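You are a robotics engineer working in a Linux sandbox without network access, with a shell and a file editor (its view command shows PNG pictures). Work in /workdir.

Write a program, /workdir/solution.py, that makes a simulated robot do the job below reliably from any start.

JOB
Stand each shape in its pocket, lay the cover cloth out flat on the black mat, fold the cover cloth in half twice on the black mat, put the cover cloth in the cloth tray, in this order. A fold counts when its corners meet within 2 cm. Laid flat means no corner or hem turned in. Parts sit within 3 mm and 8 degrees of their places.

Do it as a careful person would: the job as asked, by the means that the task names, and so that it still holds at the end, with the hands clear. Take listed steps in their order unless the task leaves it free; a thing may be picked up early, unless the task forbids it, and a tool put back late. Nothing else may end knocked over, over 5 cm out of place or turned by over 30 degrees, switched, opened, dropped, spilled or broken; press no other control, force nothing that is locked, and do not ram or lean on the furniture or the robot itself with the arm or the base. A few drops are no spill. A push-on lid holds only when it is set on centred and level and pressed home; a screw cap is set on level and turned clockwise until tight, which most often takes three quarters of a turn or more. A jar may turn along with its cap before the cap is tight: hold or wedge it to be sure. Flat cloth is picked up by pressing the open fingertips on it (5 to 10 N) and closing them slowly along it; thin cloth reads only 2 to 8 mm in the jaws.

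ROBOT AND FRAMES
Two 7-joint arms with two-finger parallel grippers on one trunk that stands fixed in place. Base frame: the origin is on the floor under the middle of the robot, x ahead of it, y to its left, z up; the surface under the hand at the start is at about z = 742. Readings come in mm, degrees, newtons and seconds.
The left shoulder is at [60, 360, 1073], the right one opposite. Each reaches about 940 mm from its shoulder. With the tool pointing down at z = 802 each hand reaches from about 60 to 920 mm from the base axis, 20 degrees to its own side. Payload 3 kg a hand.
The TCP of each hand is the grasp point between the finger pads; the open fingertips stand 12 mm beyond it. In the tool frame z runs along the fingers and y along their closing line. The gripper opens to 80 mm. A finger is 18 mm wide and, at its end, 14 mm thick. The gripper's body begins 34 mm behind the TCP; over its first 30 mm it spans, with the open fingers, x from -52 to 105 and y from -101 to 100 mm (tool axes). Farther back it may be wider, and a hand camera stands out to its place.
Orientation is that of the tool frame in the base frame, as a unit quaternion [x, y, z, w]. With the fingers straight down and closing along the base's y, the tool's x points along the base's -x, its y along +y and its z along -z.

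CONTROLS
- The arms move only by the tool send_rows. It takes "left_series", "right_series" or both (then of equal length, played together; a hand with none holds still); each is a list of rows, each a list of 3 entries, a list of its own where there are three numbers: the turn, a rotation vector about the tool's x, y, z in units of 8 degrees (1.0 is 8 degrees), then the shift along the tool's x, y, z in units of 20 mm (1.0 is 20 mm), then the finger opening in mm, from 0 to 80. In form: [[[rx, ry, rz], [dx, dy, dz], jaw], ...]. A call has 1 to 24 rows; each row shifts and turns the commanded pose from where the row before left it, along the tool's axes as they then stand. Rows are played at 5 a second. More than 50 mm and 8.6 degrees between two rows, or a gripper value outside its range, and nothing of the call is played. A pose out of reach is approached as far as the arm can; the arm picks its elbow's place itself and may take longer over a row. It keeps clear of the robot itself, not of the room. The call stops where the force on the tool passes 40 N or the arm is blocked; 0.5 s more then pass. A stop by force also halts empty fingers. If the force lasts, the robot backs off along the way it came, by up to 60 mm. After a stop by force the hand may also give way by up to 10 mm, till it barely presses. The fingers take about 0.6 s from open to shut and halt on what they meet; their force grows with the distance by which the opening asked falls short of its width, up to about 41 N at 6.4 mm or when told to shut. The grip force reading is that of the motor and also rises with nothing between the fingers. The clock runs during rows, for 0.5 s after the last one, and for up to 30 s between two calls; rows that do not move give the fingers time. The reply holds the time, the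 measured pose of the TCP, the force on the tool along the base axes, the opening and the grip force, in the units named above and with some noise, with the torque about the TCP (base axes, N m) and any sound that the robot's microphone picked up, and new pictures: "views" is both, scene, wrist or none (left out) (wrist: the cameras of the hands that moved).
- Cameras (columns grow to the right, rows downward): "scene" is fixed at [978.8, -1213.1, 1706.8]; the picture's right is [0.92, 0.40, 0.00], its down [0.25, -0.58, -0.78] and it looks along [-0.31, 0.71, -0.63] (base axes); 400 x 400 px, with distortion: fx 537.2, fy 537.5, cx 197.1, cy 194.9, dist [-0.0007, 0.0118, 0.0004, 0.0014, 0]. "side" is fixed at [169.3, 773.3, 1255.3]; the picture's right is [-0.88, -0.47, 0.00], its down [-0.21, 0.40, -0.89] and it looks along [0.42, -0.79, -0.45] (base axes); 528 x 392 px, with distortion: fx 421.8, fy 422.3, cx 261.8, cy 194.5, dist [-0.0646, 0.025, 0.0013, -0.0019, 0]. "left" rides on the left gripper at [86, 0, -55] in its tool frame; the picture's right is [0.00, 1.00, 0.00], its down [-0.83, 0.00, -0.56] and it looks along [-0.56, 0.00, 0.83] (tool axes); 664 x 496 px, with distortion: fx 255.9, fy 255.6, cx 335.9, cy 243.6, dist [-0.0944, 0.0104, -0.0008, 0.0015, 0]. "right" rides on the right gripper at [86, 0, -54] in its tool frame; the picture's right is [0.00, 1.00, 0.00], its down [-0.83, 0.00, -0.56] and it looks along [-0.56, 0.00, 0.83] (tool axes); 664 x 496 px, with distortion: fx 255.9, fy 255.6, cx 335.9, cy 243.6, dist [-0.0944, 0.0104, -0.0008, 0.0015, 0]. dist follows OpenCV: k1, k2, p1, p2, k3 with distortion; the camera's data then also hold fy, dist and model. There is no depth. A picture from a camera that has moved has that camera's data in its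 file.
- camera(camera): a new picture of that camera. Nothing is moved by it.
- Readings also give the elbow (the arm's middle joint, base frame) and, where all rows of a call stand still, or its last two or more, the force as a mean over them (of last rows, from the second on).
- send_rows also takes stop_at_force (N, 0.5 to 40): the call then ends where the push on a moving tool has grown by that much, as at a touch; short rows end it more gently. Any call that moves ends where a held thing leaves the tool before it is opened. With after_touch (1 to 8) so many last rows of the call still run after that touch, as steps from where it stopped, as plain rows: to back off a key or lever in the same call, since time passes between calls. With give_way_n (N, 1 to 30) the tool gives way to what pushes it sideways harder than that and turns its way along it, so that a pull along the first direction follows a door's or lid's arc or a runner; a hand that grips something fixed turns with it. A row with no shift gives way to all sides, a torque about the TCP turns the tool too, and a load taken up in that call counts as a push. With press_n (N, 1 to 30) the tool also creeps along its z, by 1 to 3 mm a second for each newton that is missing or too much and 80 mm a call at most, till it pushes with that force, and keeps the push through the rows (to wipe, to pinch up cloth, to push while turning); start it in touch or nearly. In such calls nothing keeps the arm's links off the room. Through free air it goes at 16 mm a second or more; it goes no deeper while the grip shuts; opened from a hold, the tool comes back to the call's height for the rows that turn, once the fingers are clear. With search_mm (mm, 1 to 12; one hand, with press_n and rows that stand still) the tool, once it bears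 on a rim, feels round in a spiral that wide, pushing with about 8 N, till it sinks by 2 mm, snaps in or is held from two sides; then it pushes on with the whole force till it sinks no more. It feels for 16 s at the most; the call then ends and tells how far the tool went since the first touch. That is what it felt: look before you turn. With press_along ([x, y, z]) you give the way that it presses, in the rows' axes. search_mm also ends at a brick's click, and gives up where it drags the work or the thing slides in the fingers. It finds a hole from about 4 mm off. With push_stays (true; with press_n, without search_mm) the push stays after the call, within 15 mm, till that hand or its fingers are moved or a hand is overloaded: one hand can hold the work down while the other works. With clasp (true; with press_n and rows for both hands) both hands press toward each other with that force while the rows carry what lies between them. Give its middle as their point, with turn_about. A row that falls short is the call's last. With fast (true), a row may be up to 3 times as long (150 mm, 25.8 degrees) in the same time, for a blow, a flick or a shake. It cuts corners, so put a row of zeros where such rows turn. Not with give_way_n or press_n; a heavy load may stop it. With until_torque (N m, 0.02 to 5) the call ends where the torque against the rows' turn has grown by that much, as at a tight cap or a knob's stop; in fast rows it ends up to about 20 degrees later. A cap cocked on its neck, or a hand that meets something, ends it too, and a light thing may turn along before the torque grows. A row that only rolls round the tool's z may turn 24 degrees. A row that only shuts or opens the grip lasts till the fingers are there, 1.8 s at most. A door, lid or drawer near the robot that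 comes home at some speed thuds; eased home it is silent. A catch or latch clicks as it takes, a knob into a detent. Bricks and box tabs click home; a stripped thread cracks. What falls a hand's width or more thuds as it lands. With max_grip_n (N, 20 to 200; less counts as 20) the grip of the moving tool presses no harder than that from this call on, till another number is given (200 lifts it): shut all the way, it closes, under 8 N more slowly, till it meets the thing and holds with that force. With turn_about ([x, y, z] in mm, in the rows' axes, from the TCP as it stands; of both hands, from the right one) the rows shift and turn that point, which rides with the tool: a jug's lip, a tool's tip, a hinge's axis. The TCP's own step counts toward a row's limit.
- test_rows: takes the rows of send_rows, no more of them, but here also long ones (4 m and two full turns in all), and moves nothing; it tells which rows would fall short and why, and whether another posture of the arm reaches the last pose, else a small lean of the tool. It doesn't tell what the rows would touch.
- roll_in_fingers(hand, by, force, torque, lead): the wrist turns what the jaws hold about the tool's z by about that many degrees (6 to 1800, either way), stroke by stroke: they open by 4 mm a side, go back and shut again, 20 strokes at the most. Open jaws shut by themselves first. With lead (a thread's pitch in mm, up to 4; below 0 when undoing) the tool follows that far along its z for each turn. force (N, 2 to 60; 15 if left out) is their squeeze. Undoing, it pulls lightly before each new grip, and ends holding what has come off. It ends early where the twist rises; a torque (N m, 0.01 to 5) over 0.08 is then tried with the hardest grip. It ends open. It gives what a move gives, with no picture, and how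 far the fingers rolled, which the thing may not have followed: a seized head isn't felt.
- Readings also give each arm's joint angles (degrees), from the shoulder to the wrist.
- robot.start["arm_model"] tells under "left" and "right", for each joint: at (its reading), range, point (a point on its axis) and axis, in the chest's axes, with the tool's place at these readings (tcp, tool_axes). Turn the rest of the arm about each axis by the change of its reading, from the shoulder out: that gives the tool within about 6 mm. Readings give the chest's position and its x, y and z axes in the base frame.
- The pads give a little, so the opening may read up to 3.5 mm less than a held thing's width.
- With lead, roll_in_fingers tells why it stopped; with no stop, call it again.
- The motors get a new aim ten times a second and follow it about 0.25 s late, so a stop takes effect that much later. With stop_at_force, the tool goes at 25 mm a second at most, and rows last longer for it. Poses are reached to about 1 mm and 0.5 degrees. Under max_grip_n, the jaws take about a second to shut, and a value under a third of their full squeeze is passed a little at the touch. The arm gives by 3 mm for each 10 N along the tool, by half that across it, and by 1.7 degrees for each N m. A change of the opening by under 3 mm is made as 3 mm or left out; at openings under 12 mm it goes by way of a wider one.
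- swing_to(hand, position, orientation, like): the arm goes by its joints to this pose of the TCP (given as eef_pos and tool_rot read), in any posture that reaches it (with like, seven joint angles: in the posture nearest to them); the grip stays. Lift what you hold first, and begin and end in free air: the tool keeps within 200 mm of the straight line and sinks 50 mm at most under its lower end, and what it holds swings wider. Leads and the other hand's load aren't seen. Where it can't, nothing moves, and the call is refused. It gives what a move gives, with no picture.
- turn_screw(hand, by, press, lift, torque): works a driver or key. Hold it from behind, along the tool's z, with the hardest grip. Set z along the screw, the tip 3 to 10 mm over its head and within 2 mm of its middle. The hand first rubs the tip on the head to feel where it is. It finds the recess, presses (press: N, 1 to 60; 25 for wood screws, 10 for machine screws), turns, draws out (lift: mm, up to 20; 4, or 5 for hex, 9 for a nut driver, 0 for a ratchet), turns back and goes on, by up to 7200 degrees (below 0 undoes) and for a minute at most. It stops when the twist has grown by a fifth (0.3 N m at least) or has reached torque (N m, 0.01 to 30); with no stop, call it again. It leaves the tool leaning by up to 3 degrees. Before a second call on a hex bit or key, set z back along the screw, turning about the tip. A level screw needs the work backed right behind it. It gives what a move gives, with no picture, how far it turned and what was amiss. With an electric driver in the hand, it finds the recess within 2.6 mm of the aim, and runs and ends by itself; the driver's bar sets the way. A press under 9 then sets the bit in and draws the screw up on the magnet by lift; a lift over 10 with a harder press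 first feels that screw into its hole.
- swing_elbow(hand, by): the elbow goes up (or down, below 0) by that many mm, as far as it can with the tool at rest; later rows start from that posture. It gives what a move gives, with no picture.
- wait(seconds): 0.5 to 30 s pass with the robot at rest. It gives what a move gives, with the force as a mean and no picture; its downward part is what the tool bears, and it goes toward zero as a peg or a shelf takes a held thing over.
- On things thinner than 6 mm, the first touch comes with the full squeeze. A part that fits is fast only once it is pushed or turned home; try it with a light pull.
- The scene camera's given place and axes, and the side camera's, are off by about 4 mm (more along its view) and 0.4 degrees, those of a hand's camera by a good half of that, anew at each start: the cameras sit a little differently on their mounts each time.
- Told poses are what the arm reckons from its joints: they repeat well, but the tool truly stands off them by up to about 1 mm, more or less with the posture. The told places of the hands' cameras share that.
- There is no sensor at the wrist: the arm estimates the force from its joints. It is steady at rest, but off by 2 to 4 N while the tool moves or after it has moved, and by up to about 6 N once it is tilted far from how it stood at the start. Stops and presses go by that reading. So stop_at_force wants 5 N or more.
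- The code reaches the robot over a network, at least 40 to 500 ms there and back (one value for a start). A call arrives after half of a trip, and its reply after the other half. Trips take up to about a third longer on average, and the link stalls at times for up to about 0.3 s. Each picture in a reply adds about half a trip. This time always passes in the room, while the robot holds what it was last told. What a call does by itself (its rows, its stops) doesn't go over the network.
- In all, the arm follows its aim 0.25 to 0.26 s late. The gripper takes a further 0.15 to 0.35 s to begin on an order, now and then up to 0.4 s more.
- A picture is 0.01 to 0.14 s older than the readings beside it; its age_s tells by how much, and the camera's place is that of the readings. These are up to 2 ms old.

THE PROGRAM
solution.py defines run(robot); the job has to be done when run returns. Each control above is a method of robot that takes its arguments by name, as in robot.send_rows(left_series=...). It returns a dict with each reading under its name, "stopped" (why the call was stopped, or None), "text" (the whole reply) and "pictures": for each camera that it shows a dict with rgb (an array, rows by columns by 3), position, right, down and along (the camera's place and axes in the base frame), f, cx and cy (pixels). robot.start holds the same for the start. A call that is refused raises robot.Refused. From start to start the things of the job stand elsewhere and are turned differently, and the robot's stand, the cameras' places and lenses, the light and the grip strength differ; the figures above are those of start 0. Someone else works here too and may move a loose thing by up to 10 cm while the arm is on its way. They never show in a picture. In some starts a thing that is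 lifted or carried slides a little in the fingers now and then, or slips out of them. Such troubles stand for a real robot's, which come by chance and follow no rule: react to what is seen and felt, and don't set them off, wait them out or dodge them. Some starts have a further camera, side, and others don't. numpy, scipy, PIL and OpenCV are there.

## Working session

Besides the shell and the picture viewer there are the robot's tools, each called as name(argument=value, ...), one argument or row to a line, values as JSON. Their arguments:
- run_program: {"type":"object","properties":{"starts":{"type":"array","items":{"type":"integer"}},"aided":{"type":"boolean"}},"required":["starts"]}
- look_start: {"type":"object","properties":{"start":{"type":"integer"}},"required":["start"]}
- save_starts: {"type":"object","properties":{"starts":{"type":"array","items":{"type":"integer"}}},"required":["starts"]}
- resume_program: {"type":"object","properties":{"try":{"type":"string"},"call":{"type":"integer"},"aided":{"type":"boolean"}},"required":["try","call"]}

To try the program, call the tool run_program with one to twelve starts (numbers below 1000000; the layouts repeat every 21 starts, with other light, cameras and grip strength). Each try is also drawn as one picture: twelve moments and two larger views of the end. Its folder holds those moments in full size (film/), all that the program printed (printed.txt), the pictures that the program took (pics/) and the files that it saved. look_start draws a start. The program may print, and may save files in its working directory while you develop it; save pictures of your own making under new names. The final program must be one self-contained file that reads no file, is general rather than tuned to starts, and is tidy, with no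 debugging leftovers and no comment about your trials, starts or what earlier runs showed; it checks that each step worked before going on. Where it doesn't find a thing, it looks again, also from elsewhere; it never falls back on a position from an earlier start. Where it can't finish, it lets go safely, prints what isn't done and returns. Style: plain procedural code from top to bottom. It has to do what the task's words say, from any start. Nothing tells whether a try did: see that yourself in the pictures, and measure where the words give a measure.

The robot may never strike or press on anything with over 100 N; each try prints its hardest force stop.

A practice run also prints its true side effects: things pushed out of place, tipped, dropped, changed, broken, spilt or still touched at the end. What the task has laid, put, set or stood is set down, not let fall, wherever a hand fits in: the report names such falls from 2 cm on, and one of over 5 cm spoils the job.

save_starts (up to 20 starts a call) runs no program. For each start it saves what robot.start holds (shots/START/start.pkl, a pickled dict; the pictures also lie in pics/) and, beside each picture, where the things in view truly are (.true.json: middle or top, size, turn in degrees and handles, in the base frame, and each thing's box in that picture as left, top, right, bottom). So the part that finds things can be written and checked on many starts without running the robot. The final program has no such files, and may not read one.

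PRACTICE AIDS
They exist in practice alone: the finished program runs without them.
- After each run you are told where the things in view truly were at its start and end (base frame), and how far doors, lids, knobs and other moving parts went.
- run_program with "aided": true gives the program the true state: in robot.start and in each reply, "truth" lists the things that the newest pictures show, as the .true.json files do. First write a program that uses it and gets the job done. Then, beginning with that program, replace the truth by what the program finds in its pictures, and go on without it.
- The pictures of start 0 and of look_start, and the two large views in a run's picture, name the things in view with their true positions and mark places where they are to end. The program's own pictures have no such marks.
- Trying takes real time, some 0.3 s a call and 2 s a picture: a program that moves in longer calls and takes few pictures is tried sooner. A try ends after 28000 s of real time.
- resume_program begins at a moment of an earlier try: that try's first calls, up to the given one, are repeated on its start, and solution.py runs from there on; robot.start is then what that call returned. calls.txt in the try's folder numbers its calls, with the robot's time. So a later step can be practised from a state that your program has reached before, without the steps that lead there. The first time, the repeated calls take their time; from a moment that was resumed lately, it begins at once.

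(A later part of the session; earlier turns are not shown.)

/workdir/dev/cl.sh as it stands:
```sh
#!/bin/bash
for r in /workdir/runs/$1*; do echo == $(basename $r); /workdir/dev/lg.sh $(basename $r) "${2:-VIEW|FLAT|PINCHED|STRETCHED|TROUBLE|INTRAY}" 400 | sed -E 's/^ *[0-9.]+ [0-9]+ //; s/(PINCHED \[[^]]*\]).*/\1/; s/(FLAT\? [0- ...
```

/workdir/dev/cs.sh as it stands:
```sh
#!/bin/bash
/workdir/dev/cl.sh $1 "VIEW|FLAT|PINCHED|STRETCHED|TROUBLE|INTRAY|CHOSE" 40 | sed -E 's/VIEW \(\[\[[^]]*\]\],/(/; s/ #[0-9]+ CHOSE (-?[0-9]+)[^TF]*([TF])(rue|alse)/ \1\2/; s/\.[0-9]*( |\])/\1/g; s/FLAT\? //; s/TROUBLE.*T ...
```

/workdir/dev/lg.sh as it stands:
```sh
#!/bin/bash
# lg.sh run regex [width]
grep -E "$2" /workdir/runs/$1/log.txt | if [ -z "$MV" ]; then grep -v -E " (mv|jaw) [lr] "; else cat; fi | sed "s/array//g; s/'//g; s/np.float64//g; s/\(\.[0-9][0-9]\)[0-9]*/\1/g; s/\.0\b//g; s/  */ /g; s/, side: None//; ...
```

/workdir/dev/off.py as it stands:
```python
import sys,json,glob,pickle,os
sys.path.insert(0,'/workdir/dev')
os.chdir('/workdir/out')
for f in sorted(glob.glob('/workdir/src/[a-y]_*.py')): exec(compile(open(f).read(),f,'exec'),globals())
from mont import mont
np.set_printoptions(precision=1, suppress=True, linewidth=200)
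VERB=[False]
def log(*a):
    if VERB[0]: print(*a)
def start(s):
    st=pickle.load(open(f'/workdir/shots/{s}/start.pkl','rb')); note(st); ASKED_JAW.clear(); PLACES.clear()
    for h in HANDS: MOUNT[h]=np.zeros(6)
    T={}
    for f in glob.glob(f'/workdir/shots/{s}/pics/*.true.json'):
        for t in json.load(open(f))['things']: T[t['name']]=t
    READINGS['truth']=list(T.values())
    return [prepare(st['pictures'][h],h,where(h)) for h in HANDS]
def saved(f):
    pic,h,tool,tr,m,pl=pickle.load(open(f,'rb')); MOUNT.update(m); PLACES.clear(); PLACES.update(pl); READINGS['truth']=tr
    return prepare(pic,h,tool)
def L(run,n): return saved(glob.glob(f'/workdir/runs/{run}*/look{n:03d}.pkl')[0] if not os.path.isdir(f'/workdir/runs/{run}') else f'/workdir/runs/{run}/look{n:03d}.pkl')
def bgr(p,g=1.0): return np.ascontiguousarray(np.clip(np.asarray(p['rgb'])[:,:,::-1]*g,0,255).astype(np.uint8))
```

run_program(
  starts=[6,16,0,13],
  aided=true,
)

```text
start 6: the program ran to its end; ended at 294 s after 164 calls; force stops 0; side effects: none; picture: runs/056_start6/film.png
truly, at the start (base frame, mm): shape board middle [847.0, 209.0, 750.0], turned -93.0 degrees; square prism middle [613.0, 306.0, 762.0], turned 176.0 degrees; thick cylinder middle [735.0, 199.0, 758.0], turned -94.0 degrees; hexagonal prism middle [609.0, 79.0, 761.0], turned 25.0 degrees; triangular prism middle [693.0, 298.0, 760.0], turned -45.0 degrees; thin cylinder middle [689.0, 94.0, 765.0], turned 101.0 degrees; flat slab middle [635.0, 138.0, 758.0], turned 57.0 degrees; diamond prism middle [662.0, 195.0, 760.0], turned -112.0 degrees; oval prism middle [708.0, 391.0, 759.0], turned -6.0 degrees; cover cloth middle [770.0, -223.0, 764.0], its own corners [[659.0,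 -143.0, 749.0], [703.0, -300.0, 743.0], [764.0, -249.0, 793.0], [856.0, -133.0, 745.0]], 27% lying open; black mat top [730.0, -170.0, 742.0], turned -90.0 degrees; cloth tray top [661.0, -587.0, 744.0], turned -92.0 degrees; cloth tray middle [661.0, -587.0, 757.0], turned -92.0 degrees
truly, at the end (base frame, mm): shape board middle [847.0, 209.0, 750.0], turned -93.0 degrees; square prism middle [613.0, 306.0, 762.0], turned 176.0 degrees; thick cylinder middle [735.0, 199.0, 758.0], turned -94.0 degrees; hexagonal prism middle [609.0, 79.0, 761.0], turned 25.0 degrees; triangular prism middle [693.0, 298.0, 760.0], turned -45.0 degrees; thin cylinder middle [689.0, 94.0, 765.0], turned 101.0 degrees; flat slab middle [635.0, 138.0, 758.0], turned 57.0 degrees; diamond prism middle [662.0, 195.0, 760.0], turned -112.0 degrees; oval prism middle [708.0, 391.0, 759.0], turned -6.0 degrees; cover cloth middle [630.0, -169.0, 743.0], its own corners [[543.0, 20.0, 744.0], [543.0, -355.0, 747.0], [545.0, -358.0, 743.0], [545.0, 17.0, 743.0]], 50% lying open; black mat top [730.0, -170.0, 742.0], turned -90.0 degrees; cloth tray top [661.0, -587.0, 744.0], turned -92.0 degrees; cloth tray middle [661.0, -587.0, 757.0], turned -92.0 degrees
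Starting over with the cloth: a hand did not get to its place

start 16: the program ran to its end; ended at 474 s after 214 calls; force stops 0; side effects: none; picture: runs/056_start16/film.png
truly, at the start (base frame, mm): shape board middle [573.0, 254.0, 750.0], turned -174.0 degrees; square prism middle [300.0, 334.0, 762.0], turned -48.0 degrees; thick cylinder middle [328.0, 443.0, 758.0], turned -38.0 degrees; hexagonal prism middle [380.0, 338.0, 761.0], turned -101.0 degrees; triangular prism middle [483.0, 479.0, 760.0], turned 155.0 degrees; thin cylinder middle [289.0, 256.0, 765.0], turned -95.0 degrees; flat slab middle [315.0, 200.0, 758.0], turned -112.0 degrees; diamond prism middle [373.0, 261.0, 760.0], turned -113.0 degrees; oval prism middle [545.0, 416.0, 759.0], turned -58.0 degrees; cover cloth middle [481.0, -91.0, 761.0], its own corners [[381.0, 17.0, 743.0], [420.0, -133.0, 743.0], [511.0, -112.0, 789.0], [568.0, -6.0, 743.0]], 28% lying open; black mat top [480.0, -70.0, 742.0], turned -90.0 degrees; cloth tray top [555.0, -467.0, 744.0], turned -99.0 degrees; cloth tray middle [555.0, -467.0, 757.0], turned -99.0 degrees
truly, at the end (base frame, mm): shape board middle [573.0, 254.0, 750.0], turned -174.0 degrees; square prism middle [300.0, 334.0, 762.0], turned -48.0 degrees; thick cylinder middle [328.0, 443.0, 758.0], turned -38.0 degrees; hexagonal prism middle [380.0, 338.0, 761.0], turned -101.0 degrees; triangular prism middle [483.0, 479.0, 760.0], turned 155.0 degrees; thin cylinder middle [289.0, 256.0, 765.0], turned -95.0 degrees; flat slab middle [315.0, 200.0, 758.0], turned -112.0 degrees; diamond prism middle [373.0, 261.0, 760.0], turned -113.0 degrees; oval prism middle [545.0, 416.0, 759.0], turned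 -58.0 degrees; cover cloth middle [482.0, -78.0, 744.0], its own corners [[614.0, 98.0, 744.0], [609.0, -248.0, 746.0], [308.0, -255.0, 743.0], [311.0, 104.0, 747.0]], 86% lying open; black mat top [480.0, -70.0, 742.0], turned -90.0 degrees; cloth tray top [555.0, -467.0, 744.0], turned -99.0 degrees; cloth tray middle [555.0, -467.0, 757.0], turned -99.0 degrees
Starting over with the cloth: the cloth is not in the fingers
Starting over with the cloth: the cloth is not in the fingers
Starting over with the cloth: the cloth is not in the fingers
Starting over with the cloth: the cloth is not in the fingers
Starting over with the cloth: the cloth does not lie flat

start 0: the program ran to its end; ended at 368 s after 211 calls; force stops 0; side effects: none; picture: runs/056_start0/film.png
truly, at the start (base frame, mm): shape board middle [741.0, 105.0, 751.0], turned -60.0 degrees; square prism middle [500.0, 380.0, 762.0], turned 132.0 degrees; thick cylinder middle [572.0, 217.0, 758.0], turned 169.0 degrees; hexagonal prism middle [534.0, 96.0, 761.0], turned 65.0 degrees; triangular prism middle [684.0, 389.0, 760.0], turned 170.0 degrees; thin cylinder middle [472.0, 102.0, 765.0], turned -111.0 degrees; flat slab middle [515.0, 281.0, 758.0], turned -95.0 degrees; diamond prism middle [464.0, -1.0, 762.0], turned -75.0 degrees; oval prism middle [473.0, 220.0, 759.0], turned 159.0 degrees; cover cloth middle [594.0, -132.0, 762.0], its own corners [[491.0, -52.0, 745.0], [531.0, -189.0, 743.0], [580.0, -170.0, 776.0], [683.0, -46.0, 750.0]], 29% lying open; black mat top [630.0, -170.0, 742.0], turned -90.0 degrees; cloth tray top [631.0, -571.0, 744.0], turned -85.0 degrees
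truly, at the end (base frame, mm): shape board middle [741.0, 105.0, 751.0], turned -60.0 degrees; square prism middle [500.0, 380.0, 762.0], turned 132.0 degrees; thick cylinder middle [572.0, 217.0, 758.0], turned 169.0 degrees; hexagonal prism middle [534.0, 96.0, 761.0], turned 65.0 degrees; triangular prism middle [684.0, 389.0, 760.0], turned 170.0 degrees; thin cylinder middle [472.0, 102.0, 765.0], turned -111.0 degrees; flat slab middle [515.0, 281.0, 758.0], turned -95.0 degrees; diamond prism middle [464.0, 0.0, 762.0], turned -74.0 degrees; oval prism middle [473.0, 220.0, 759.0], turned 159.0 degrees; cover cloth middle [628.0, -154.0, 745.0], its own corners [[722.0, -346.0, 747.0], [710.0, 17.0, 756.0], [487.0, 31.0, 783.0], [437.0, -329.0, 744.0]], 84% lying open; black mat top [630.0, -170.0, 742.0], turned -90.0 degrees; cloth tray top [631.0, -571.0, 744.0], turned -85.0 degrees; cloth tray middle [631.0, -571.0, 757.0], turned -85.0 degrees
Starting over with the cloth: a hand did not get to its place
Starting over with the cloth: the cloth does not lie flat

start 13: the program ran to its end; ended at 404 s after 205 calls; force stops 1, the hardest at 40 N; side effects: none; picture: runs/056_start13/film.png
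truly, at the start (base frame, mm): shape board middle [776.0, 190.0, 750.0], turned 66.0 degrees; square prism middle [570.0, 229.0, 762.0], turned -63.0 degrees; thick cylinder middle [408.0, 118.0, 758.0], turned -74.0 degrees; hexagonal prism middle [516.0, 55.0, 761.0], turned 102.0 degrees; triangular prism middle [458.0, 321.0, 760.0], turned -152.0 degrees; thin cylinder middle [586.0, 56.0, 765.0], turned -137.0 degrees; flat slab middle [431.0, 52.0, 758.0], turned 177.0 degrees; diamond prism middle [419.0, 237.0, 760.0], turned -156.0 degrees; oval prism middle [597.0, 153.0, 759.0], turned -113.0 degrees; cover cloth middle [619.0, -231.0, 762.0], its own corners [[520.0, -147.0, 746.0], [559.0, -299.0, 743.0], [606.0, -269.0, 775.0], [685.0, -139.0, 745.0]], 28% lying open; black mat top [580.0, -220.0, 742.0], turned -90.0 degrees; cloth tray top [580.0, -637.0, 744.0], turned -91.0 degrees
truly, at the end (base frame, mm): shape board middle [776.0, 190.0, 750.0], turned 66.0 degrees; square prism middle [570.0, 229.0, 762.0], turned -63.0 degrees; thick cylinder middle [408.0, 118.0, 758.0], turned -74.0 degrees; hexagonal prism middle [516.0, 55.0, 761.0], turned 102.0 degrees; triangular prism middle [458.0, 321.0, 760.0], turned -152.0 degrees; thin cylinder middle [586.0, 56.0, 765.0], turned -137.0 degrees; flat slab middle [431.0, 52.0, 758.0], turned 177.0 degrees; diamond prism middle [419.0, 237.0, 760.0], turned -156.0 degrees; oval prism middle [597.0, 153.0, 759.0], turned -113.0 degrees; cover cloth middle [717.0, -219.0, 756.0], its own corners [[713.0, -425.0, 743.0], [759.0, -156.0, 743.0], [757.0, 33.0, 743.0], [631.0, -293.0, 743.0]], 25% lying open; cloth tray top [580.0, -637.0, 744.0], turned -91.0 degrees; cloth tray middle [580.0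, -637.0, 757.0], turned -91.0 degrees
Starting over with the cloth: the cloth is not in the fingers
Starting over with the cloth: the cloth is not in the fingers
Starting over with the cloth: a hand did not get to its place
Starting over with the cloth: the cloth does not lie flat
```

```bash
cd /workdir; dev/cs.sh 056 | cut -c1-190 | head -60; python3 dev/v1.py 056 2.6 9
```

```text
== 056_start0
#24 (0.29,814) [243 258 213 165] 72 275 -43T P [3.5,3] #32 TROUBLE a hand did not get to its place
#45 (0.36,795) [309 278 187 180] 74 341 -73F P [2.1,2] gap 338.10
#65 (0.66,774) [245 302 338 348] 35 655 -9T P [1.8,2] gap 296.20
#85 (0.71,786) [288 330 341 303] 21 705 -27T P [2.1,2] gap 356.80
#105 (0.85,778) [317 371 332 372] 43 846 46T P [2.1,1] gap 308.70
#125 (0.76,784) [326 321 320 337 ] 32 756 -14T P [2.1,2] gap 292.60
#145 (0.82,778) [314 373 318 358] 32 813 -12T P [2.1,2] gap 337.80
#165 (0.8,761) draw [295 353 292 380] 12 [118 -5]
#177 (0.95,762) draw [373 369 376 357] 40 [4 9] FLAT? [373 369 376 357] 40 954 6T P [2,2] gap 332.10
#197 (0.85,788) [323 370 328 372] 46 843 -41T P [1.9,2] gap 297 #211 TROUBLE the cloth does not lie flat 
== 056_start13
#24 (0.28,810) [243 185 243 134] 45 260 -68F P [2.9,2] gap 197.00
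#46 (0.55,791) [257 259 294 304] 26 541 -19T P [2.5,2] gap 344.50
#66 (0.89,761) [338 361 341 365 ] 23 880 -23T P [6.8,2] gap 375 #75 TROUBLE the cloth is not in the fingers
#88 (0.18,804) [131 160 181 143] 29 150 -74T P [5,2] gap 267.30
#108 (0.42,789) [303 179 207 351 ] 31 416 -10T P [1.8,2] gap 336.9
#128 (0.45,774) [306 323 107 318] 25 439 -101F P [3.2,1] gap 305.80
#148 (0.53,788) [358 274 179 306] 24 520 -46T P [2.9,2] gap 420 #157 TROUBLE the cloth is not in the fingers
#170 (0.19,797) [195 224 132 108] 55 166 -58F P [4,1] #179 TROUBLE a hand did not get to its place
#191 (0.18,798) [155 268 117 131] 21 161 -50T P [2.2,2] gap 474 #205 TROUBLE the cloth does not lie flat 
== 056_start16
#25 (0.28,797) [292 181 181 159] 28 259 -19T P [3,4] gap 247.10
#45 (0.66,777) [298 313 286 322] 21 652 -57T P [2.2,2] gap 314.50
#65 (0.85,754) [328 359 324 364] 17 842 58T P [2.4,3] gap 372 #74 TROUBLE the cloth is not in the fingers
#88 (0.28,801) [210 317 152 191 ] 19 255 -29T P [2.4,2] gap 361.30
#109 (0.43,791) [237 210 223 406] 56 413 -55F P [3,3] gap 431 #118 TROUBLE the cloth is not in the fingers
#131 (0.22,809) [213 120 286 229] 52 198 -44T P [3,3] gap 239 #140 TROUBLE the cloth is not in the fingers
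#153 (0.22,805) [ 97 286 193 162 ] 49 195 -50F P [4.9,0] P [4.6,1] gap 401 #166 TROUBLE the cloth is not in the fingers
#179 (0.28,789) [162 190 148 372 ] 21 248 -57F P [3,1] gap 395.30
#200 (0.44,774) [307 64 309 502] 54 436 21T P [1.9,4] gap 339 #214 TROUBLE the cloth does not lie flat 
== 056_start6
#24 (0.27,809) [252 154 208 152] 28 253 -77T P [10,1] gap 346.10
#45 (0.84,759) [307 371 328 347] 17 822 0T P [1.8,2] gap 345.40
#65 (0.79,747) draw [273 366 290 368] 10 [130 -24]
#77 (0.98,749) draw [376 363 370 367] 15 [10 -1 ] FLAT? [376 363 370 367] 15 972 -3T P [2,2] gap 341.50
#97 (0.85,749) [319 362 320 365] 10 832 -12T P [2,2] gap 348.60
#117 (0.8,748) draw [293 364 289 371] 7 [119 0 ]
#130 (1,749) draw [372 365 373 370] 6 [26 -0]
#142 (1,749) draw [373 366 371 370] 5 [3 0 ] FLAT? [373 366 371 370] 5 982 P [2,2]
#162 (0.5,753) 374 [[ 726 16] [ 540 18] [ 540 -357 ] [ 726 -354]] [186 375 185 371 ] 6 #164 TROUBLE a hand did not get to its place 
```

View /workdir/out/m1.png

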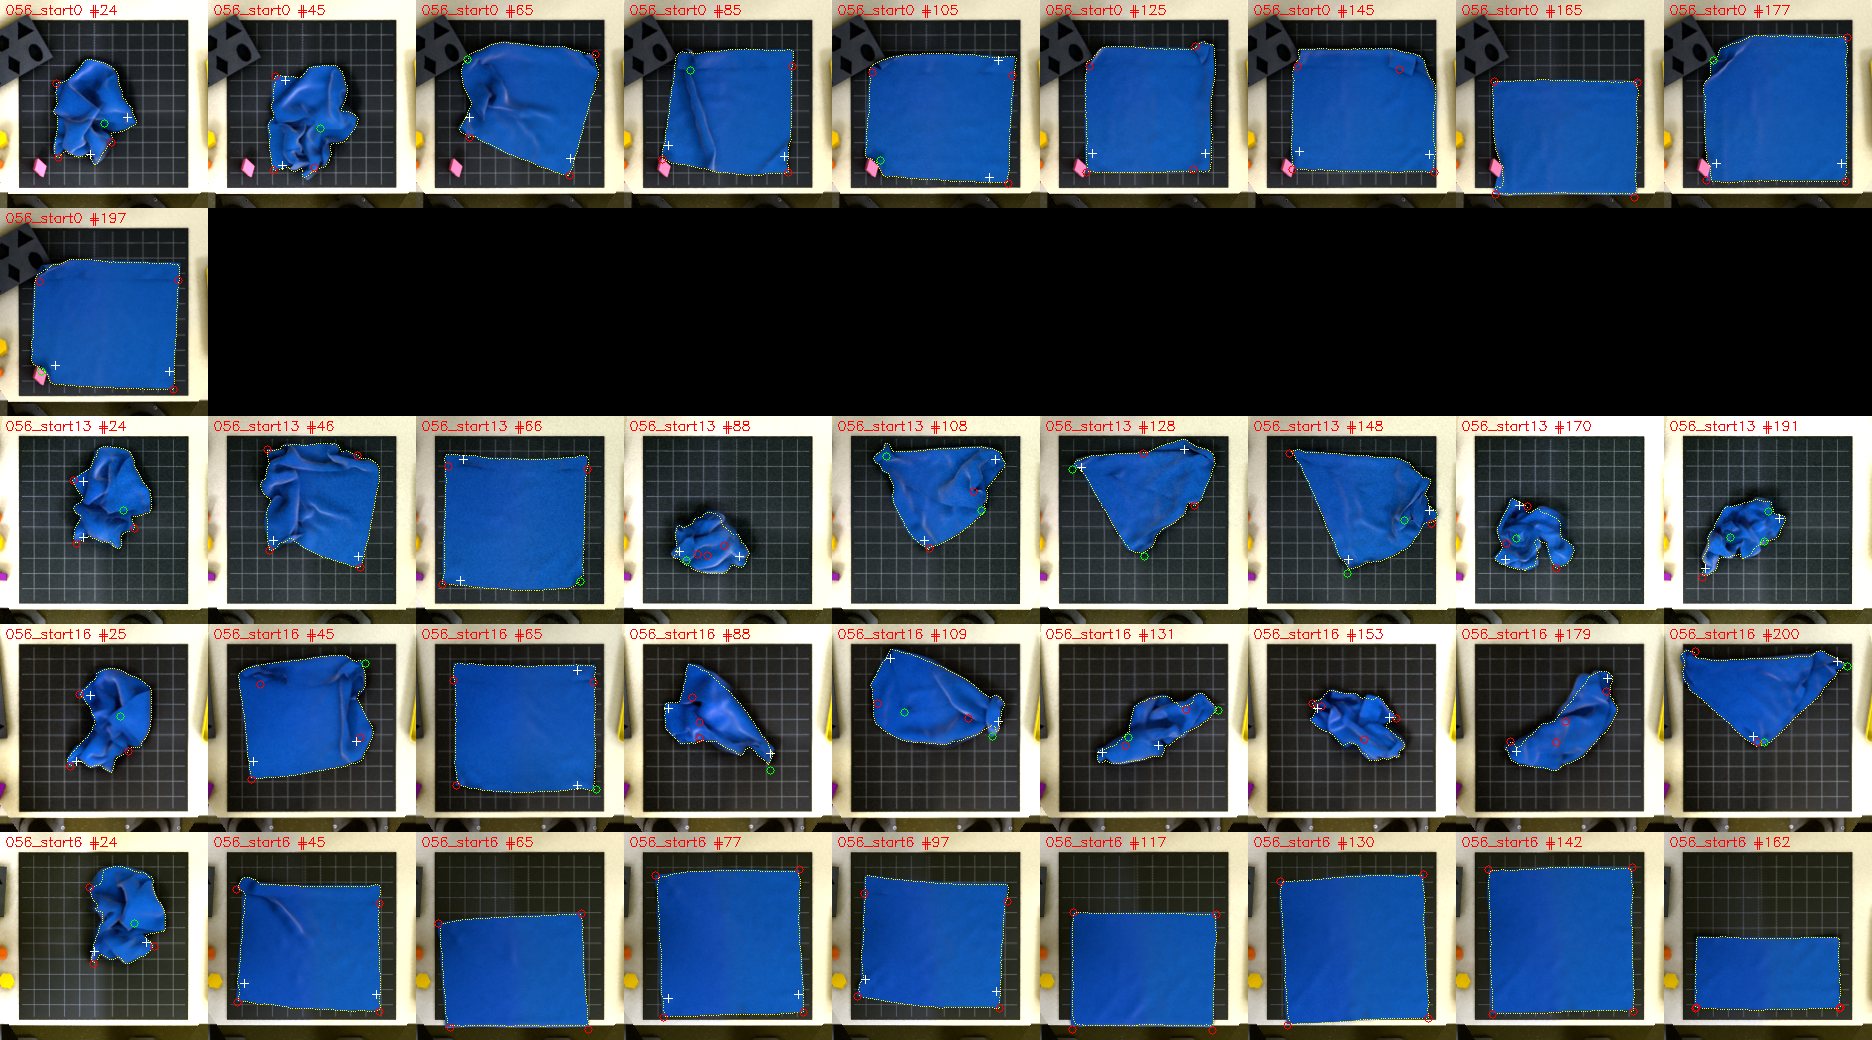

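```bash
cd /workdir && f(){ MV=1 dev/lg.sh $1 " #($2) " 330 | sed 's/^ *[0-9.]* [0-9]* //; s/left_eef.*//; s/(\[\[.*//' | cut -c1-${3:-175}; echo; }; f 056_start16 "68|69|70|71|72|73|74"; f 056_start13 "73|74|75"; f 056_start6 "163|164"; f 056_start0 "30|31|32"; f 056_start13 "178|179"; grep -h -B2 STRETCHED runs/056*/log.txt | grep " mv " | sed -E 's/.*F (\[[^]]*\]) w ([0-9.]+ [0-9.]+).*/\1 \2/' | paste - - | head -40
```

```text
#68 jaw l [40, 40, 40, 40, 40] [331, -219.3, 755.3] F [-0.3, 4.6, 10.8] w 40.2 0.9 
#68 jaw r [40, 40, 40, 40, 40] [630.9, -216.9, 756] F [-2.3, 2.2, 9.7] w 40 0.3 
#69 jaw l [40.2 36.2 32.1 28.1 24.1 20.1 16. 12. ] [331.5, -219, 755.3] F [2.3, 3.6, 9.3] w 10.5 1.2 
#69 jaw r [40.2 36.2 32.1 28.1 24.1 20.1 16. 12. ] [631.4, -217, 756.1] F [-2, 0.6, 10.2] w 11.3 2.1 
#70 jaw l [0] [331.3, -219.2, 755.4] F [2.7, 0.7, 2.9] w 2.4 3.2 
#70 jaw r [0] [630.2, -216.6, 756.4] F [-0.7, 1.5, 2.7] w 3 4.7 
#70 PINCHED [2.4, 3] 
#71 mv l [331, -219, 880, 0, 0, 0, 0] err [-0.1 0.7 -2.9 -0. -0.5 0.2] F [1.1, 1.7, -1.3] w 2.4 2.7 q [67, 30, -2, 107, 2, 44, 64] 
#71 mv r [630, -217, 880, 180, 0, 0, 0] err [ 0.2 -1.1 -1.8 -0. -0.2 0.2] F [-0.9, 1.7, -1] w 3 4.6 q [29, 23, -15, 119, 10, 39, -173] 
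#72 mv l [480, 80, 1130, -90, 0, 0, 0] err [-0.4 0.2 0.5 -0.2 0.2 -0.2] F [0.3, 1.3, -1.6] w 2.4 2.7 q [47, -10, -13, 121, -2, 69, -55] 
#72 mv r [480, -219, 1130, 90, 0, 0, 0] err [-0.2 0.3 0.2 -0.2 0.2 -0. ] F [0.3, 3.4, 0.3] w 3 4.3 q [36, -21, -15, 131, -6, 69, -66] 
#73 stopped: stopped in row 3 (left hand): the held thing left the tool; 
#73 mv l [480, 195, 1130, -90, 0, 0, 0] err [ -0.2 -74.7 -0.1 -0. 0.2 -0.2] F [-0.3, 0.9, -0.6] w 0 15.6 q [48, -14, -17, 125, -4, 68, -57] stopped in row 3 (left hand): the h
#73 mv r [480, -334, 1130, 90, 0, 0, 0] err [ 0.1 74.6 -0.3 -0.2 0.2 -0. ] F [-0.3, 2.8, -1.1] w 2.7 3.9 q [33, -24, -18, 133, -7, 69, -70] stopped in row 3 (left hand): the h
#73 STRETCHED 372.60
#74 mv l [480, 117, 1130, -90, 0, 0, 0] err [-0.4 0.3 -0.1 0. 0.2 -0.2] F [-0.3, 1.6, -1.2] w 0 14.9 q [48, -14, -17, 124, -4, 68, -57] 
#74 mv r [480, -256, 1130, 90, 0, 0, 0] err [-0.1 -0.3 -0.4 -0.2 0.2 -0. ] F [-0.6, 1.9, -0.6] w 2.7 3.5 q [34, -23, -17, 133, -7, 69, -70] 
#74 TROUBLE the cloth is not in the fingers

#73 mv l [581, -62, 1130, -90, 0, 0, 0] err [-0.5 0.1 -1.5 -0.4 0.3 -0. ] F [0.6, 1.7, 0.2] w 1.8 24.1 q [20, 22, 24, 82, -9, 77, -46] 
#73 mv r [581, -378, 1130, 90, 0, 0, 0] err [ 0.2 -0.3 -0.8 -0.1 -0.6 0.2] F [2, 0.4, -0.1] w 2.5 2.5 q [15, -7, -16, 117, -2, 70, -90] 
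#74 stopped: stopped in row 2 (right hand): the held thing left the tool; 
#74 mv l [581, 44, 1130, -90, 0, 0, 0] err [ -0.3 -73.3 -0.7 -0.2 0.2 -0. ] F [1.2, 0.2, -1.3] w 1.8 23.8 q [17, 18, 23, 88, -7, 76, -49] stopped in row 2 (right hand): the he
#74 mv r [581, -484, 1130, 90, 0, 0, 0] err [-0.2 73.4 -0.2 -0.4 0.2 -0. ] F [2.1, -1.4, 0.4] w 0 18.3 q [13, -7, -18, 118, -2, 69, -94] stopped in row 2 (right hand): the hel
#74 STRETCHED 375.20
#75 mv l [581, -32, 1130, -90, 0, 0, 0] err [ 0.1 -0.1 0.1 -0.2 0.2 -0. ] F [1.4, 1.3, -0.6] w 1.8 24 q [18, 18, 23, 87, -7, 76, -49] 
#75 mv r [581, -408, 1130, 90, 0, 0, 0] err [-0.6 -0.1 -0.3 0.2 0.2 0. ] F [2.1, -0.8, 1.1] w 0 19 q [13, -7, -18, 118, -2, 69, -94] 
#75 TROUBLE the cloth is not in the fingers

#163 mv l [558, -169, 880, 0, 16, 0, 42] err [ 18. 51.9 40. -25.3 -12.5 -0.8] F [0.2, 0.2, -0.2] w 41.8 0 q [32, 35, 14, 92, -12, 51, 25] t: 292.6
#163 mv r [710, -169, 880, 180, -16, 0, 42] err [ 49.2 -36.7 34.9 -21.2 11.1 0.9] F [-0.9, 0.8, 1.5] w 41.8 0.2 q [-2, 44, 20, 78, -13, 65, -140] t: 292.6
#164 mv l [558, -169, 880, 0, 16, 0, 42] err [ 11.2 33. 25.5 -16. -8.2 -1. ] F [0.4, 1.2, -0.5] w 41.8 0.1 q [37, 36, 10, 93, -15, 45, 38] t: 294.0
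#164 mv r [710, -169, 880, 180, -16, 0, 42] err [ 24.7 -18.2 18.3 -10.7 5.6 0.9] F [-0.6, 0.5, -0.1] w 41.8 0.1 q [-7, 47, 28, 78, -18, 70, -146] t: 294.0
#164 TROUBLE a hand did not get to its place
#164 END

#30 mv l [499, -136, 880, -44, 7, -7, 0] err [ 0.8 0. -0.7 0.1 -0.2 0.2] F [0.9, 0.4, -1.1] w 3.3 25.6 q [27, 32, 22, 109, -22, 33, 19] 
#30 mv r [595, -231, 880, 136, -7, 7, 0] err [-0.4 0.5 -1.3 0.1 -0.2 -0.3] F [0.9, -0.2, -2.2] w 2.2 24.7 q [-17, 22, 30, 123, -4, 44, -122] 
#31 mv l [600, -102, 1130, -90, 0, -1, 0] err [ -98.8 -32.8 -246. 44.7 6.7 -5.7] F [1, -0.1, -0.7] w 3.3 25.9 q [27, 32, 23, 108, -22, 34, 17] t: 52.1
#31 mv r [600, -237, 1130, 90, 0, 1, 0] err [ -4. 4.9 -220.4 39.7 -5.5 5. ] F [0.3, 0.8, -0.8] w 2.2 24.3 q [-17, 18, 30, 123, -2, 46, -116] t: 52.1
#32 mv l [600, -102, 1130, -90, 0, -1, 0] err [ -95.9 -31.9 -239.4 43.5 6.5 -5.7] F [0.9, 1, 1.1] w 3.3 25.4 q [26, 31, 23, 108, -21, 35, 15] t: 53.1
#32 mv r [600, -237, 1130, 90, 0, 1, 0] err [ -2.7 4.2 -192.2 34.7 -4.9 4.6] F [0.1, 1.3, -1.8] w 2.2 24 q [-17, 14, 29, 123, -1, 48, -112] t: 53.1
#32 TROUBLE a hand did not get to its place

#178 mv l [581, -149, 1130, -90, 0, 0, 0] err [ -71.8 52.8 -154.8 46.4 7. -5.9] F [1.1, 0.8, -0.2] w 1.8 24.1 q [29, 18, 18, 113, -10, 41, 8] t: 346.9
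#178 mv r [581, -291, 1130, 90, 0, 0, 0] err [ 30.6 93.6 -147.2 44.2 -6.2 5.5] F [0.5, 0.2, 0.4] w 1.8 23.5 q [-4, 13, 20, 115, 3, 57, -121] t: 346.9
#179 mv l [581, -149, 1130, -90, 0, 0, 0] err [ -67. 49.4 -144.4 43.5 6.5 -5.5] F [0.9, 0, 0.9] w 1.8 24.3 q [28, 19, 18, 110, -9, 44, 5] t: 347.9
#179 mv r [581, -291, 1130, 90, 0, 0, 0] err [ 25.9 80.7 -126.1 38.3 -5.3 4.8] F [1.5, -1.4, -0.1] w 1.8 24.3 q [-4, 10, 19, 116, 3, 58, -116] t: 347.9
#179 TROUBLE a hand did not get to its place

[-0.3, -1.6, 0.1] 2.2 25.4	[-0.1, 4.5, -0.5] 2.2 25.2
[0.5, -2.6, 0.0] 1.8 25.1	[-0.2, 3.6, -0.6] 2.1 25.5
[1.0, -2.9, 0.3] 2.1 24.9	[0.4, 4.0, -1.1] 2.1 25.2
[0.8, -2.1, 0.5] 2.1 25.3	[0.0, 1.3, -0.3] 1.8 24.4
[1.2, -1.4, 1.0] 2.1 24.7	[0.1, 3.0, -1.2] 2.3 25.0
[0.8, -2.6, 0.7] 2.1 25.2	[0.2, 3.8, -1.4] 2.0 25.2
[1.0, -2.8, -0.3] 1.9 24.9	[0.3, 3.2, -1.0] 2.1 25.2
[0.0, -2.2, 0.2] 1.9 25.3	[0.1, 1.0, -0.4] 2.1 25.4
[0.7, -2.3, -0.6] 2.9 24.2	[0.9, 0.4, 0.9] 2.2 23.6
[0.3, 0.1, 1.5] 2.2 5.2	[1.2, -0.5, 0.5] 2.2 3.1
[1.2, 0.2, -1.3] 1.8 23.8	[2.1, -1.4, 0.4] 0.0 18.3
[1.2, -0.2, -0.2] 5.0 23.9	[0.6, 2.4, 2.8] 2.5 24.3
[1.0, 0.3, 0.7] 2.2 24.5	[3.0, 2.6, 0.2] 2.9 4.2
[2.9, -2.3, -0.7] 2.2 23.7	[1.4, 2.1, -0.5] 1.4 24.0
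[0.0, 0.1, 1.2] 1.8 23.9	[0.8, 0.1, 0.2] 0.0 18.8
[2.4, -2.0, 1.7] 2.2 23.9	[1.9, 3.7, 0.9] 1.8 24.2
[-0.2, -2.4, 1.0] 3.0 4.9	[0.1, 4.8, 0.4] 4.1 20.7
[0.2, 2.3, 0.3] 2.2 20.5	[-1.1, 2.1, -0.1] 1.9 20.0
[-0.3, 0.9, -0.6] 0.0 15.6	[-0.3, 2.8, -1.1] 2.7 3.9
[1.3, -0.7, -1.1] 2.4 4.6	[0.6, 3.4, -0.1] 2.2 7.3
[-0.2, -0.3, -1.0] 2.7 4.1	[-0.6, 2.1, -1.1] 0.0 15.8
[-1.1, 0.9, -1.5] 0.0 0.1	[-1.1, 1.3, -1.1] 3.0 2.5
[-0.1, 2.0, -1.3] 4.6 12.6	[0.3, 2.2, -1.9] 0.0 0.0
[-0.7, -1.2, -0.6] 3.0 19.9	[0.6, 4.6, -1.4] 1.6 20.0
[1.0, 1.9, -0.4] 1.9 20.4	[-0.2, 1.8, -1.9] 3.2 2.9
[-0.3, 0.3, -0.8] 2.0 36.1	[-1.3, 1.5, 0.5] 1.6 35.2
[-0.7, -2.1, 0.1] 1.8 36.3	[-2.0, 4.2, 0.2] 2.0 36.2
[0.5, -2.8, -1.5] 2.0 30.6	[0.2, 2.6, 0.4] 2.0 35.6
[1.3, -3.5, 0.2] 2.0 34.2	[-0.2, 2.1, 1.7] 2.0 36.0
```

```bash
cd /workdir && for r in runs/04[3-6]_* runs/056_*; do echo -n "$(basename $r): "; grep -E " jaw [lr] \[0\] " $r/log.txt | sed -E 's/.* w ([0-9.]+) ([0-9]+).*/\1:\2/' | tr '\n' ' '; echo; done; grep -E " jaw [lr] " runs/056_start16/log.txt | grep -v "40, 40" | sed -E 's/.*#([0-9]+) +jaw (.) .* F \[[^,]*,[^,]*, ([^]]*)\] w ([0-9.]+) ([0-9.]+)(.*)/\1\2 F\3 \4:\5\6/' | cut -c1-50| paste - - - - | head -14
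```

```text
043_start3: 
044_start10: 
044_start12: 
044_start2: 
044_start5: 
045_start16: 
045_start2: 
045_start3: 
045_start5: 
046_start13: 2.2:24 2.5:24 2.2:24 2.2:24 6.5:3 2.2:24 6.1:6 2.2:23 2.5:5 2.2:23 2.2:24 6.1:24 2.2:21 2.5:23 
046_start16: 2.7:20 4.3:20 2.2:19 2.2:19 2.4:19 2.2:20 2.2:20 4.9:0 4.6:4 2.2:20 1.9:20 2.4:1 5.7:3 3.0:19 
046_start2: 2.2:35 10.3:33 2.2:29 2.0:33 2.0:35 1.8:34 2.0:34 2.2:13 2.2:14 2.0:34 2.0:34 2.0:9 2.0:34 1.3:35 
046_start5: 2.3:41 2.0:40 2.0:41 2.0:41 2.0:38 2.0:41 2.0:31 2.0:40 1.8:41 2.0:40 2.5:40 2.0:41 1.8:40 
056_start0: 3.5:26 3.5:25 2.1:25 2.2:25 1.8:24 2.1:25 2.1:25 2.1:24 2.1:24 1.9:25 2.1:25 2.3:25 2.1:24 2.0:25 2.0:24 2.1:24 1.9:24 2.1:25 
056_start13: 2.9:24 2.2:23 2.5:5 2.5:3 6.8:11 2.5:2 5.0:23 2.5:23 1.8:24 2.9:4 3.2:4 1.4:24 2.9:2 2.5:3 4.0:4 1.8:23 2.2:24 2.5:2 
056_start16: 3.0:4 4.3:20 2.2:20 2.7:2 2.4:3 3.0:4 2.4:3 2.2:7 3.0:4 3.8:5 3.0:4 3.8:4 4.9:12 0.5:1 1.9:3 3.0:19 1.6:19 1.9:20 4.3:4 
056_start6: 10.0:28 1.6:35 1.8:35 2.0:35 2.0:31 2.0:35 2.0:34 2.0:35 2.0:36 2.0:35 
29l F8.6 10.5:1.3  	29r F10.0 11.6:2.8  	30l F2.9 3.0:4.6  	30r F3.4 4.3:20.5  
38l F-1.3 40.2:0.1  	38r F0.2 40.2:0.0  	49l F2.9 10.0:0.2 stopped in row 8 (right hand): t	49r F1.8 10.8:0.1 stopped in row 8 (right hand): t
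50l F2.7 2.2:20.2  	50r F2.9 2.7:2.9  	58l F-1.3 40.2:0.0  	58r F0.1 40.0:0.1  
69l F9.3 10.5:1.2  	69r F10.2 11.3:2.1  	70l F2.9 2.4:3.2  	70r F2.7 3.0:4.7  
78l F-0.1 50.2:0.0  	78r F-0.6 50.5:0.0  	92l F8.9 11.1:1.6  	92r F4.5 10.5:0.1  
93l F3.0 2.4:3.5  	93r F2.7 2.2:7.4  	101l F-1.3 40.5:0.1  	101r F-0.8 40.2:0.0  
113l F8.4 11.3:2.9  	113r F7.8 11.6:2.2  	114l F3.2 3.0:4.4  	114r F2.9 3.8:5.0  
122l F0.0 49.7:0.0  	122r F-0.4 50.2:0.0  	135l F11.1 13.2:5.8  	135r F8.7 11.9:2.6  
136l F3.1 3.0:4.8  	136r F2.8 3.8:4.0  	144l F-1.0 50.2:0.1  	144r F-1.2 50.2:0.0  
157l F9.3 10.5:2.4  	157r F8.3 10.3:1.1  	158l F3.1 4.9:12.2  	158r F3.3 0.5:1.0  
160r F8.2 48.1:0.6  	161r F8.6 10.3:2.1  	162r F2.9 1.9:3.9  	170l F-0.7 49.7:0.1  
170r F-0.3 49.7:0.1  	183l F0.7 12.4:0.4 stopped in row 8 (left hand): t	183r F1.2 10.0:0.0 stopped in row 8 (left hand): t	184l F1.9 3.0:19.3  
184r F3.2 1.6:19.9  	192l F0.3 40.0:0.2  	192r F-0.6 39.7:0.0  	204l F0.9 10.3:0.2 stopped in row 8 (right hand): 
204r F0.2 11.9:0.1 stopped in row 8 (right hand): 	205l F2.9 1.9:20.0  	205r F2.9 4.3:4.1  	213l F-0.3 40.0:0.1  
```

```bash
cd /workdir && cat dev/m_fall.py; ls runs | head -60 | tr '\n' ' '; echo; for r in runs/02* runs/03[0-3]*; do n=$(grep -c "held thing left" $r/log.txt 2>/dev/null); echo -n "$(basename $r):$n:$(grep -c ' SEAT ' $r/log.txt 2>/dev/null):$(grep -c JUMP $r/log.txt 2>/dev/null) "; done; echo; dev/lg.sh 032_start26 "RAISE|TROUBLE|left the" 140 | head -30
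```

```text
def run(robot):
    note(robot.start)
    try:
        study_mat(robot)
        survey(robot)
        # lay some shapes over on purpose
        k = int(abs(PLACES['mat'][0])) // 50 % 2
        for name in [['triangle', 'thin cylinder', 'slab', 'hexagon'], ['diamond', 'oval', 'thick cylinder', 'square']][k]:
            try:
                p = PLACES[name]['place']; H = SHAPES[name]['height']
                side = SHAPES[name]['sides'][0]
                opts = [tilted_pose(p[:2], PLACES[name]['foot'] + H - 3, p[2] + side + t, 0, 58) for t in range(0, 360, SHAPES[name]['period'])]
                g = max(opts, key=lambda g: hand_merit(name, g, 44))
                travel(robot, 'left', shifted(g, z=850, jaw=58)); close_at(robot, g)
                spot = free_spot(name, 70)
                travel(robot, 'left', tilted_pose(spot, 850, 0, 62))
                move(robot, {'left': tilted_pose(spot, 780, 0, 62)}, step=10, stop_at_force=8)
                let_go(robot); look_closely(robot, name, pose(spot, 850, 0))
            except Trouble as e: log('LAY TROUBLE', e)
        stand_shapes(robot)
    except Exception:
        log(traceback.format_exc().replace('\n', ' | '))
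    log('END')
003_start2 004_start2 004_start4 004_start5 005_start5 006_start5 007_start5 008_start5 009_start5 010_start5 011_start5 012_start5 013_start5 014_start5 015_start5 016_start5 017_start5 018_start5 019_start5 020_start5 021_start5 022_start5 023_start5 024_start5 025_start5 026_start5 027_start5 028_start5 029_start5 030_start5 031_start0 031_start1 031_start10 031_start16 032_start26 032_start31 033_start5 034_start12 034_start2 034_start3 034_start8 035_start12 036_start12 036_start2 036_start3 036_start8 037_start12 038_start12 039_start12 039_start2 039_start3 039_start8 040_start3 041_start3 042_start3 043_start3 044_start10 044_start12 044_start2 044_start5 
020_start5:0:0:0 021_start5:0:0:0 022_start5:0:0:0 023_start5:0:0:0 024_start5:0:0:0 025_start5:0:0:0 026_start5:0:0:0 027_start5:0:0:0 028_start5:0:0:0 029_start5:0:0:0 030_start5:0:14:0 031_start0:0:15:0 031_start1:0:15:0 031_start10:0:9:0 031_start16:2:13:0 032_start26:28:6:0 032_start31:0:8:0 033_start5:0:0:0 
 211.4 268 #125 RAISE hexagon 180 -20 [ 10.1 3.9 11.6 5.4 10.9 4.6 -inf -inf -58.5 17.9]
 248.1 318 #149 RAISE triangle 0 -20 [11.1 4.8 -inf -inf 9.9 3.7 11.4 5.2 18. 10.9]
 258.8 330 #155 stopped: stopped in row 2 (left hand): the held thing left the tool; 
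 270.8 342 #162 RAISE triangle 0 -20 [11.1 4.8 -inf -inf 9.9 3.7 11.4 5.2 18.1 4.1]
 280.1 352 #167 TROUBLE the fingers closed on nothing
 287.1 364 #171 RAISE triangle 0 -20 [12. 5.7 10.5 4.3 -inf -inf 10.5 4.2 18.9 -inf]
 297.8 378 #177 stopped: stopped in row 2 (left hand): the held thing left the tool; 
 309.2 391 #184 RAISE triangle 0 -20 [12. 5.7 10.5 4.3 -inf -inf 10.5 4.2 19. -inf]
 318.5 401 #190 stopped: stopped in row 3 (left hand): the held thing left the tool; 
 330.1 412 #197 RAISE triangle 0 -20 [12. 5.7 10.5 4.2 -inf -inf 10.5 4.3 19. -inf]
 339.4 423 #203 stopped: stopped in row 3 (left hand): the held thing left the tool; 
 351 436 #210 RAISE triangle 0 -20 [11.7 5.4 10.2 3.9 -inf -inf 10.8 4.6 18.7 -inf]
 360.9 448 #216 stopped: stopped in row 3 (left hand): the held thing left the tool; 
 372.7 463 #223 RAISE triangle 0 -20 [11.7 5.4 10.2 3.9 -inf -inf 10.8 4.6 18.7 -inf]
 382.6 475 #229 stopped: stopped in row 2 (left hand): the held thing left the tool; 
 394.8 489 #236 RAISE triangle 0 -20 [11.7 5.4 10.2 3.9 -inf -inf 10.8 4.6 18.7 -inf]
 404.6 499 #242 stopped: stopped in row 3 (left hand): the held thing left the tool; 
 416.3 513 #249 RAISE triangle 0 -20 [11.7 5.5 10.2 4. -inf -inf 10.8 4.5 18.8 -inf]
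 425.9 524 #255 stopped: stopped in row 2 (left hand): the held thing left the tool; 
 437.4 539 #262 RAISE triangle 0 -20 [11.7 5.5 10.2 4. -inf -inf 10.8 4.5 18.8 -inf]
 447.1 551 #268 stopped: stopped in row 3 (left hand): the held thing left the tool; 
 458.4 563 #275 RAISE triangle 0 -20 [11.5 5.3 10. 3.8 -inf -inf 11. 4.7 18.5 -inf]
 468.3 574 #281 stopped: stopped in row 2 (left hand): the held thing left the tool; 
 480.1 586 #288 RAISE triangle 0 -20 [11.5 5.3 10. 3.8 -inf -inf 11. 4.7 18.5 -inf]
 490.2 598 #294 stopped: stopped in row 3 (left hand): the held thing left the tool; 
 501.9 613 #301 RAISE triangle 0 -20 [11.5 5.2 10. 3.7 -inf -inf 11. 4.8 18.5 -inf]
 511.8 623 #307 stopped: stopped in row 3 (left hand): the held thing left the tool; 
 523.6 635 #314 RAISE triangle 0 0 [11.8 5.6 10.3 4.1 -inf -inf 10.7 4.4 0.3 -inf]
 532.9 645 #320 stopped: stopped in row 3 (left hand): the held thing left the tool; 
 544.8 658 #329 RAISE triangle 270 0 [10.7 4.4 10.3 4.1 -inf -inf 10.7 4.4 1.3 -inf]
```

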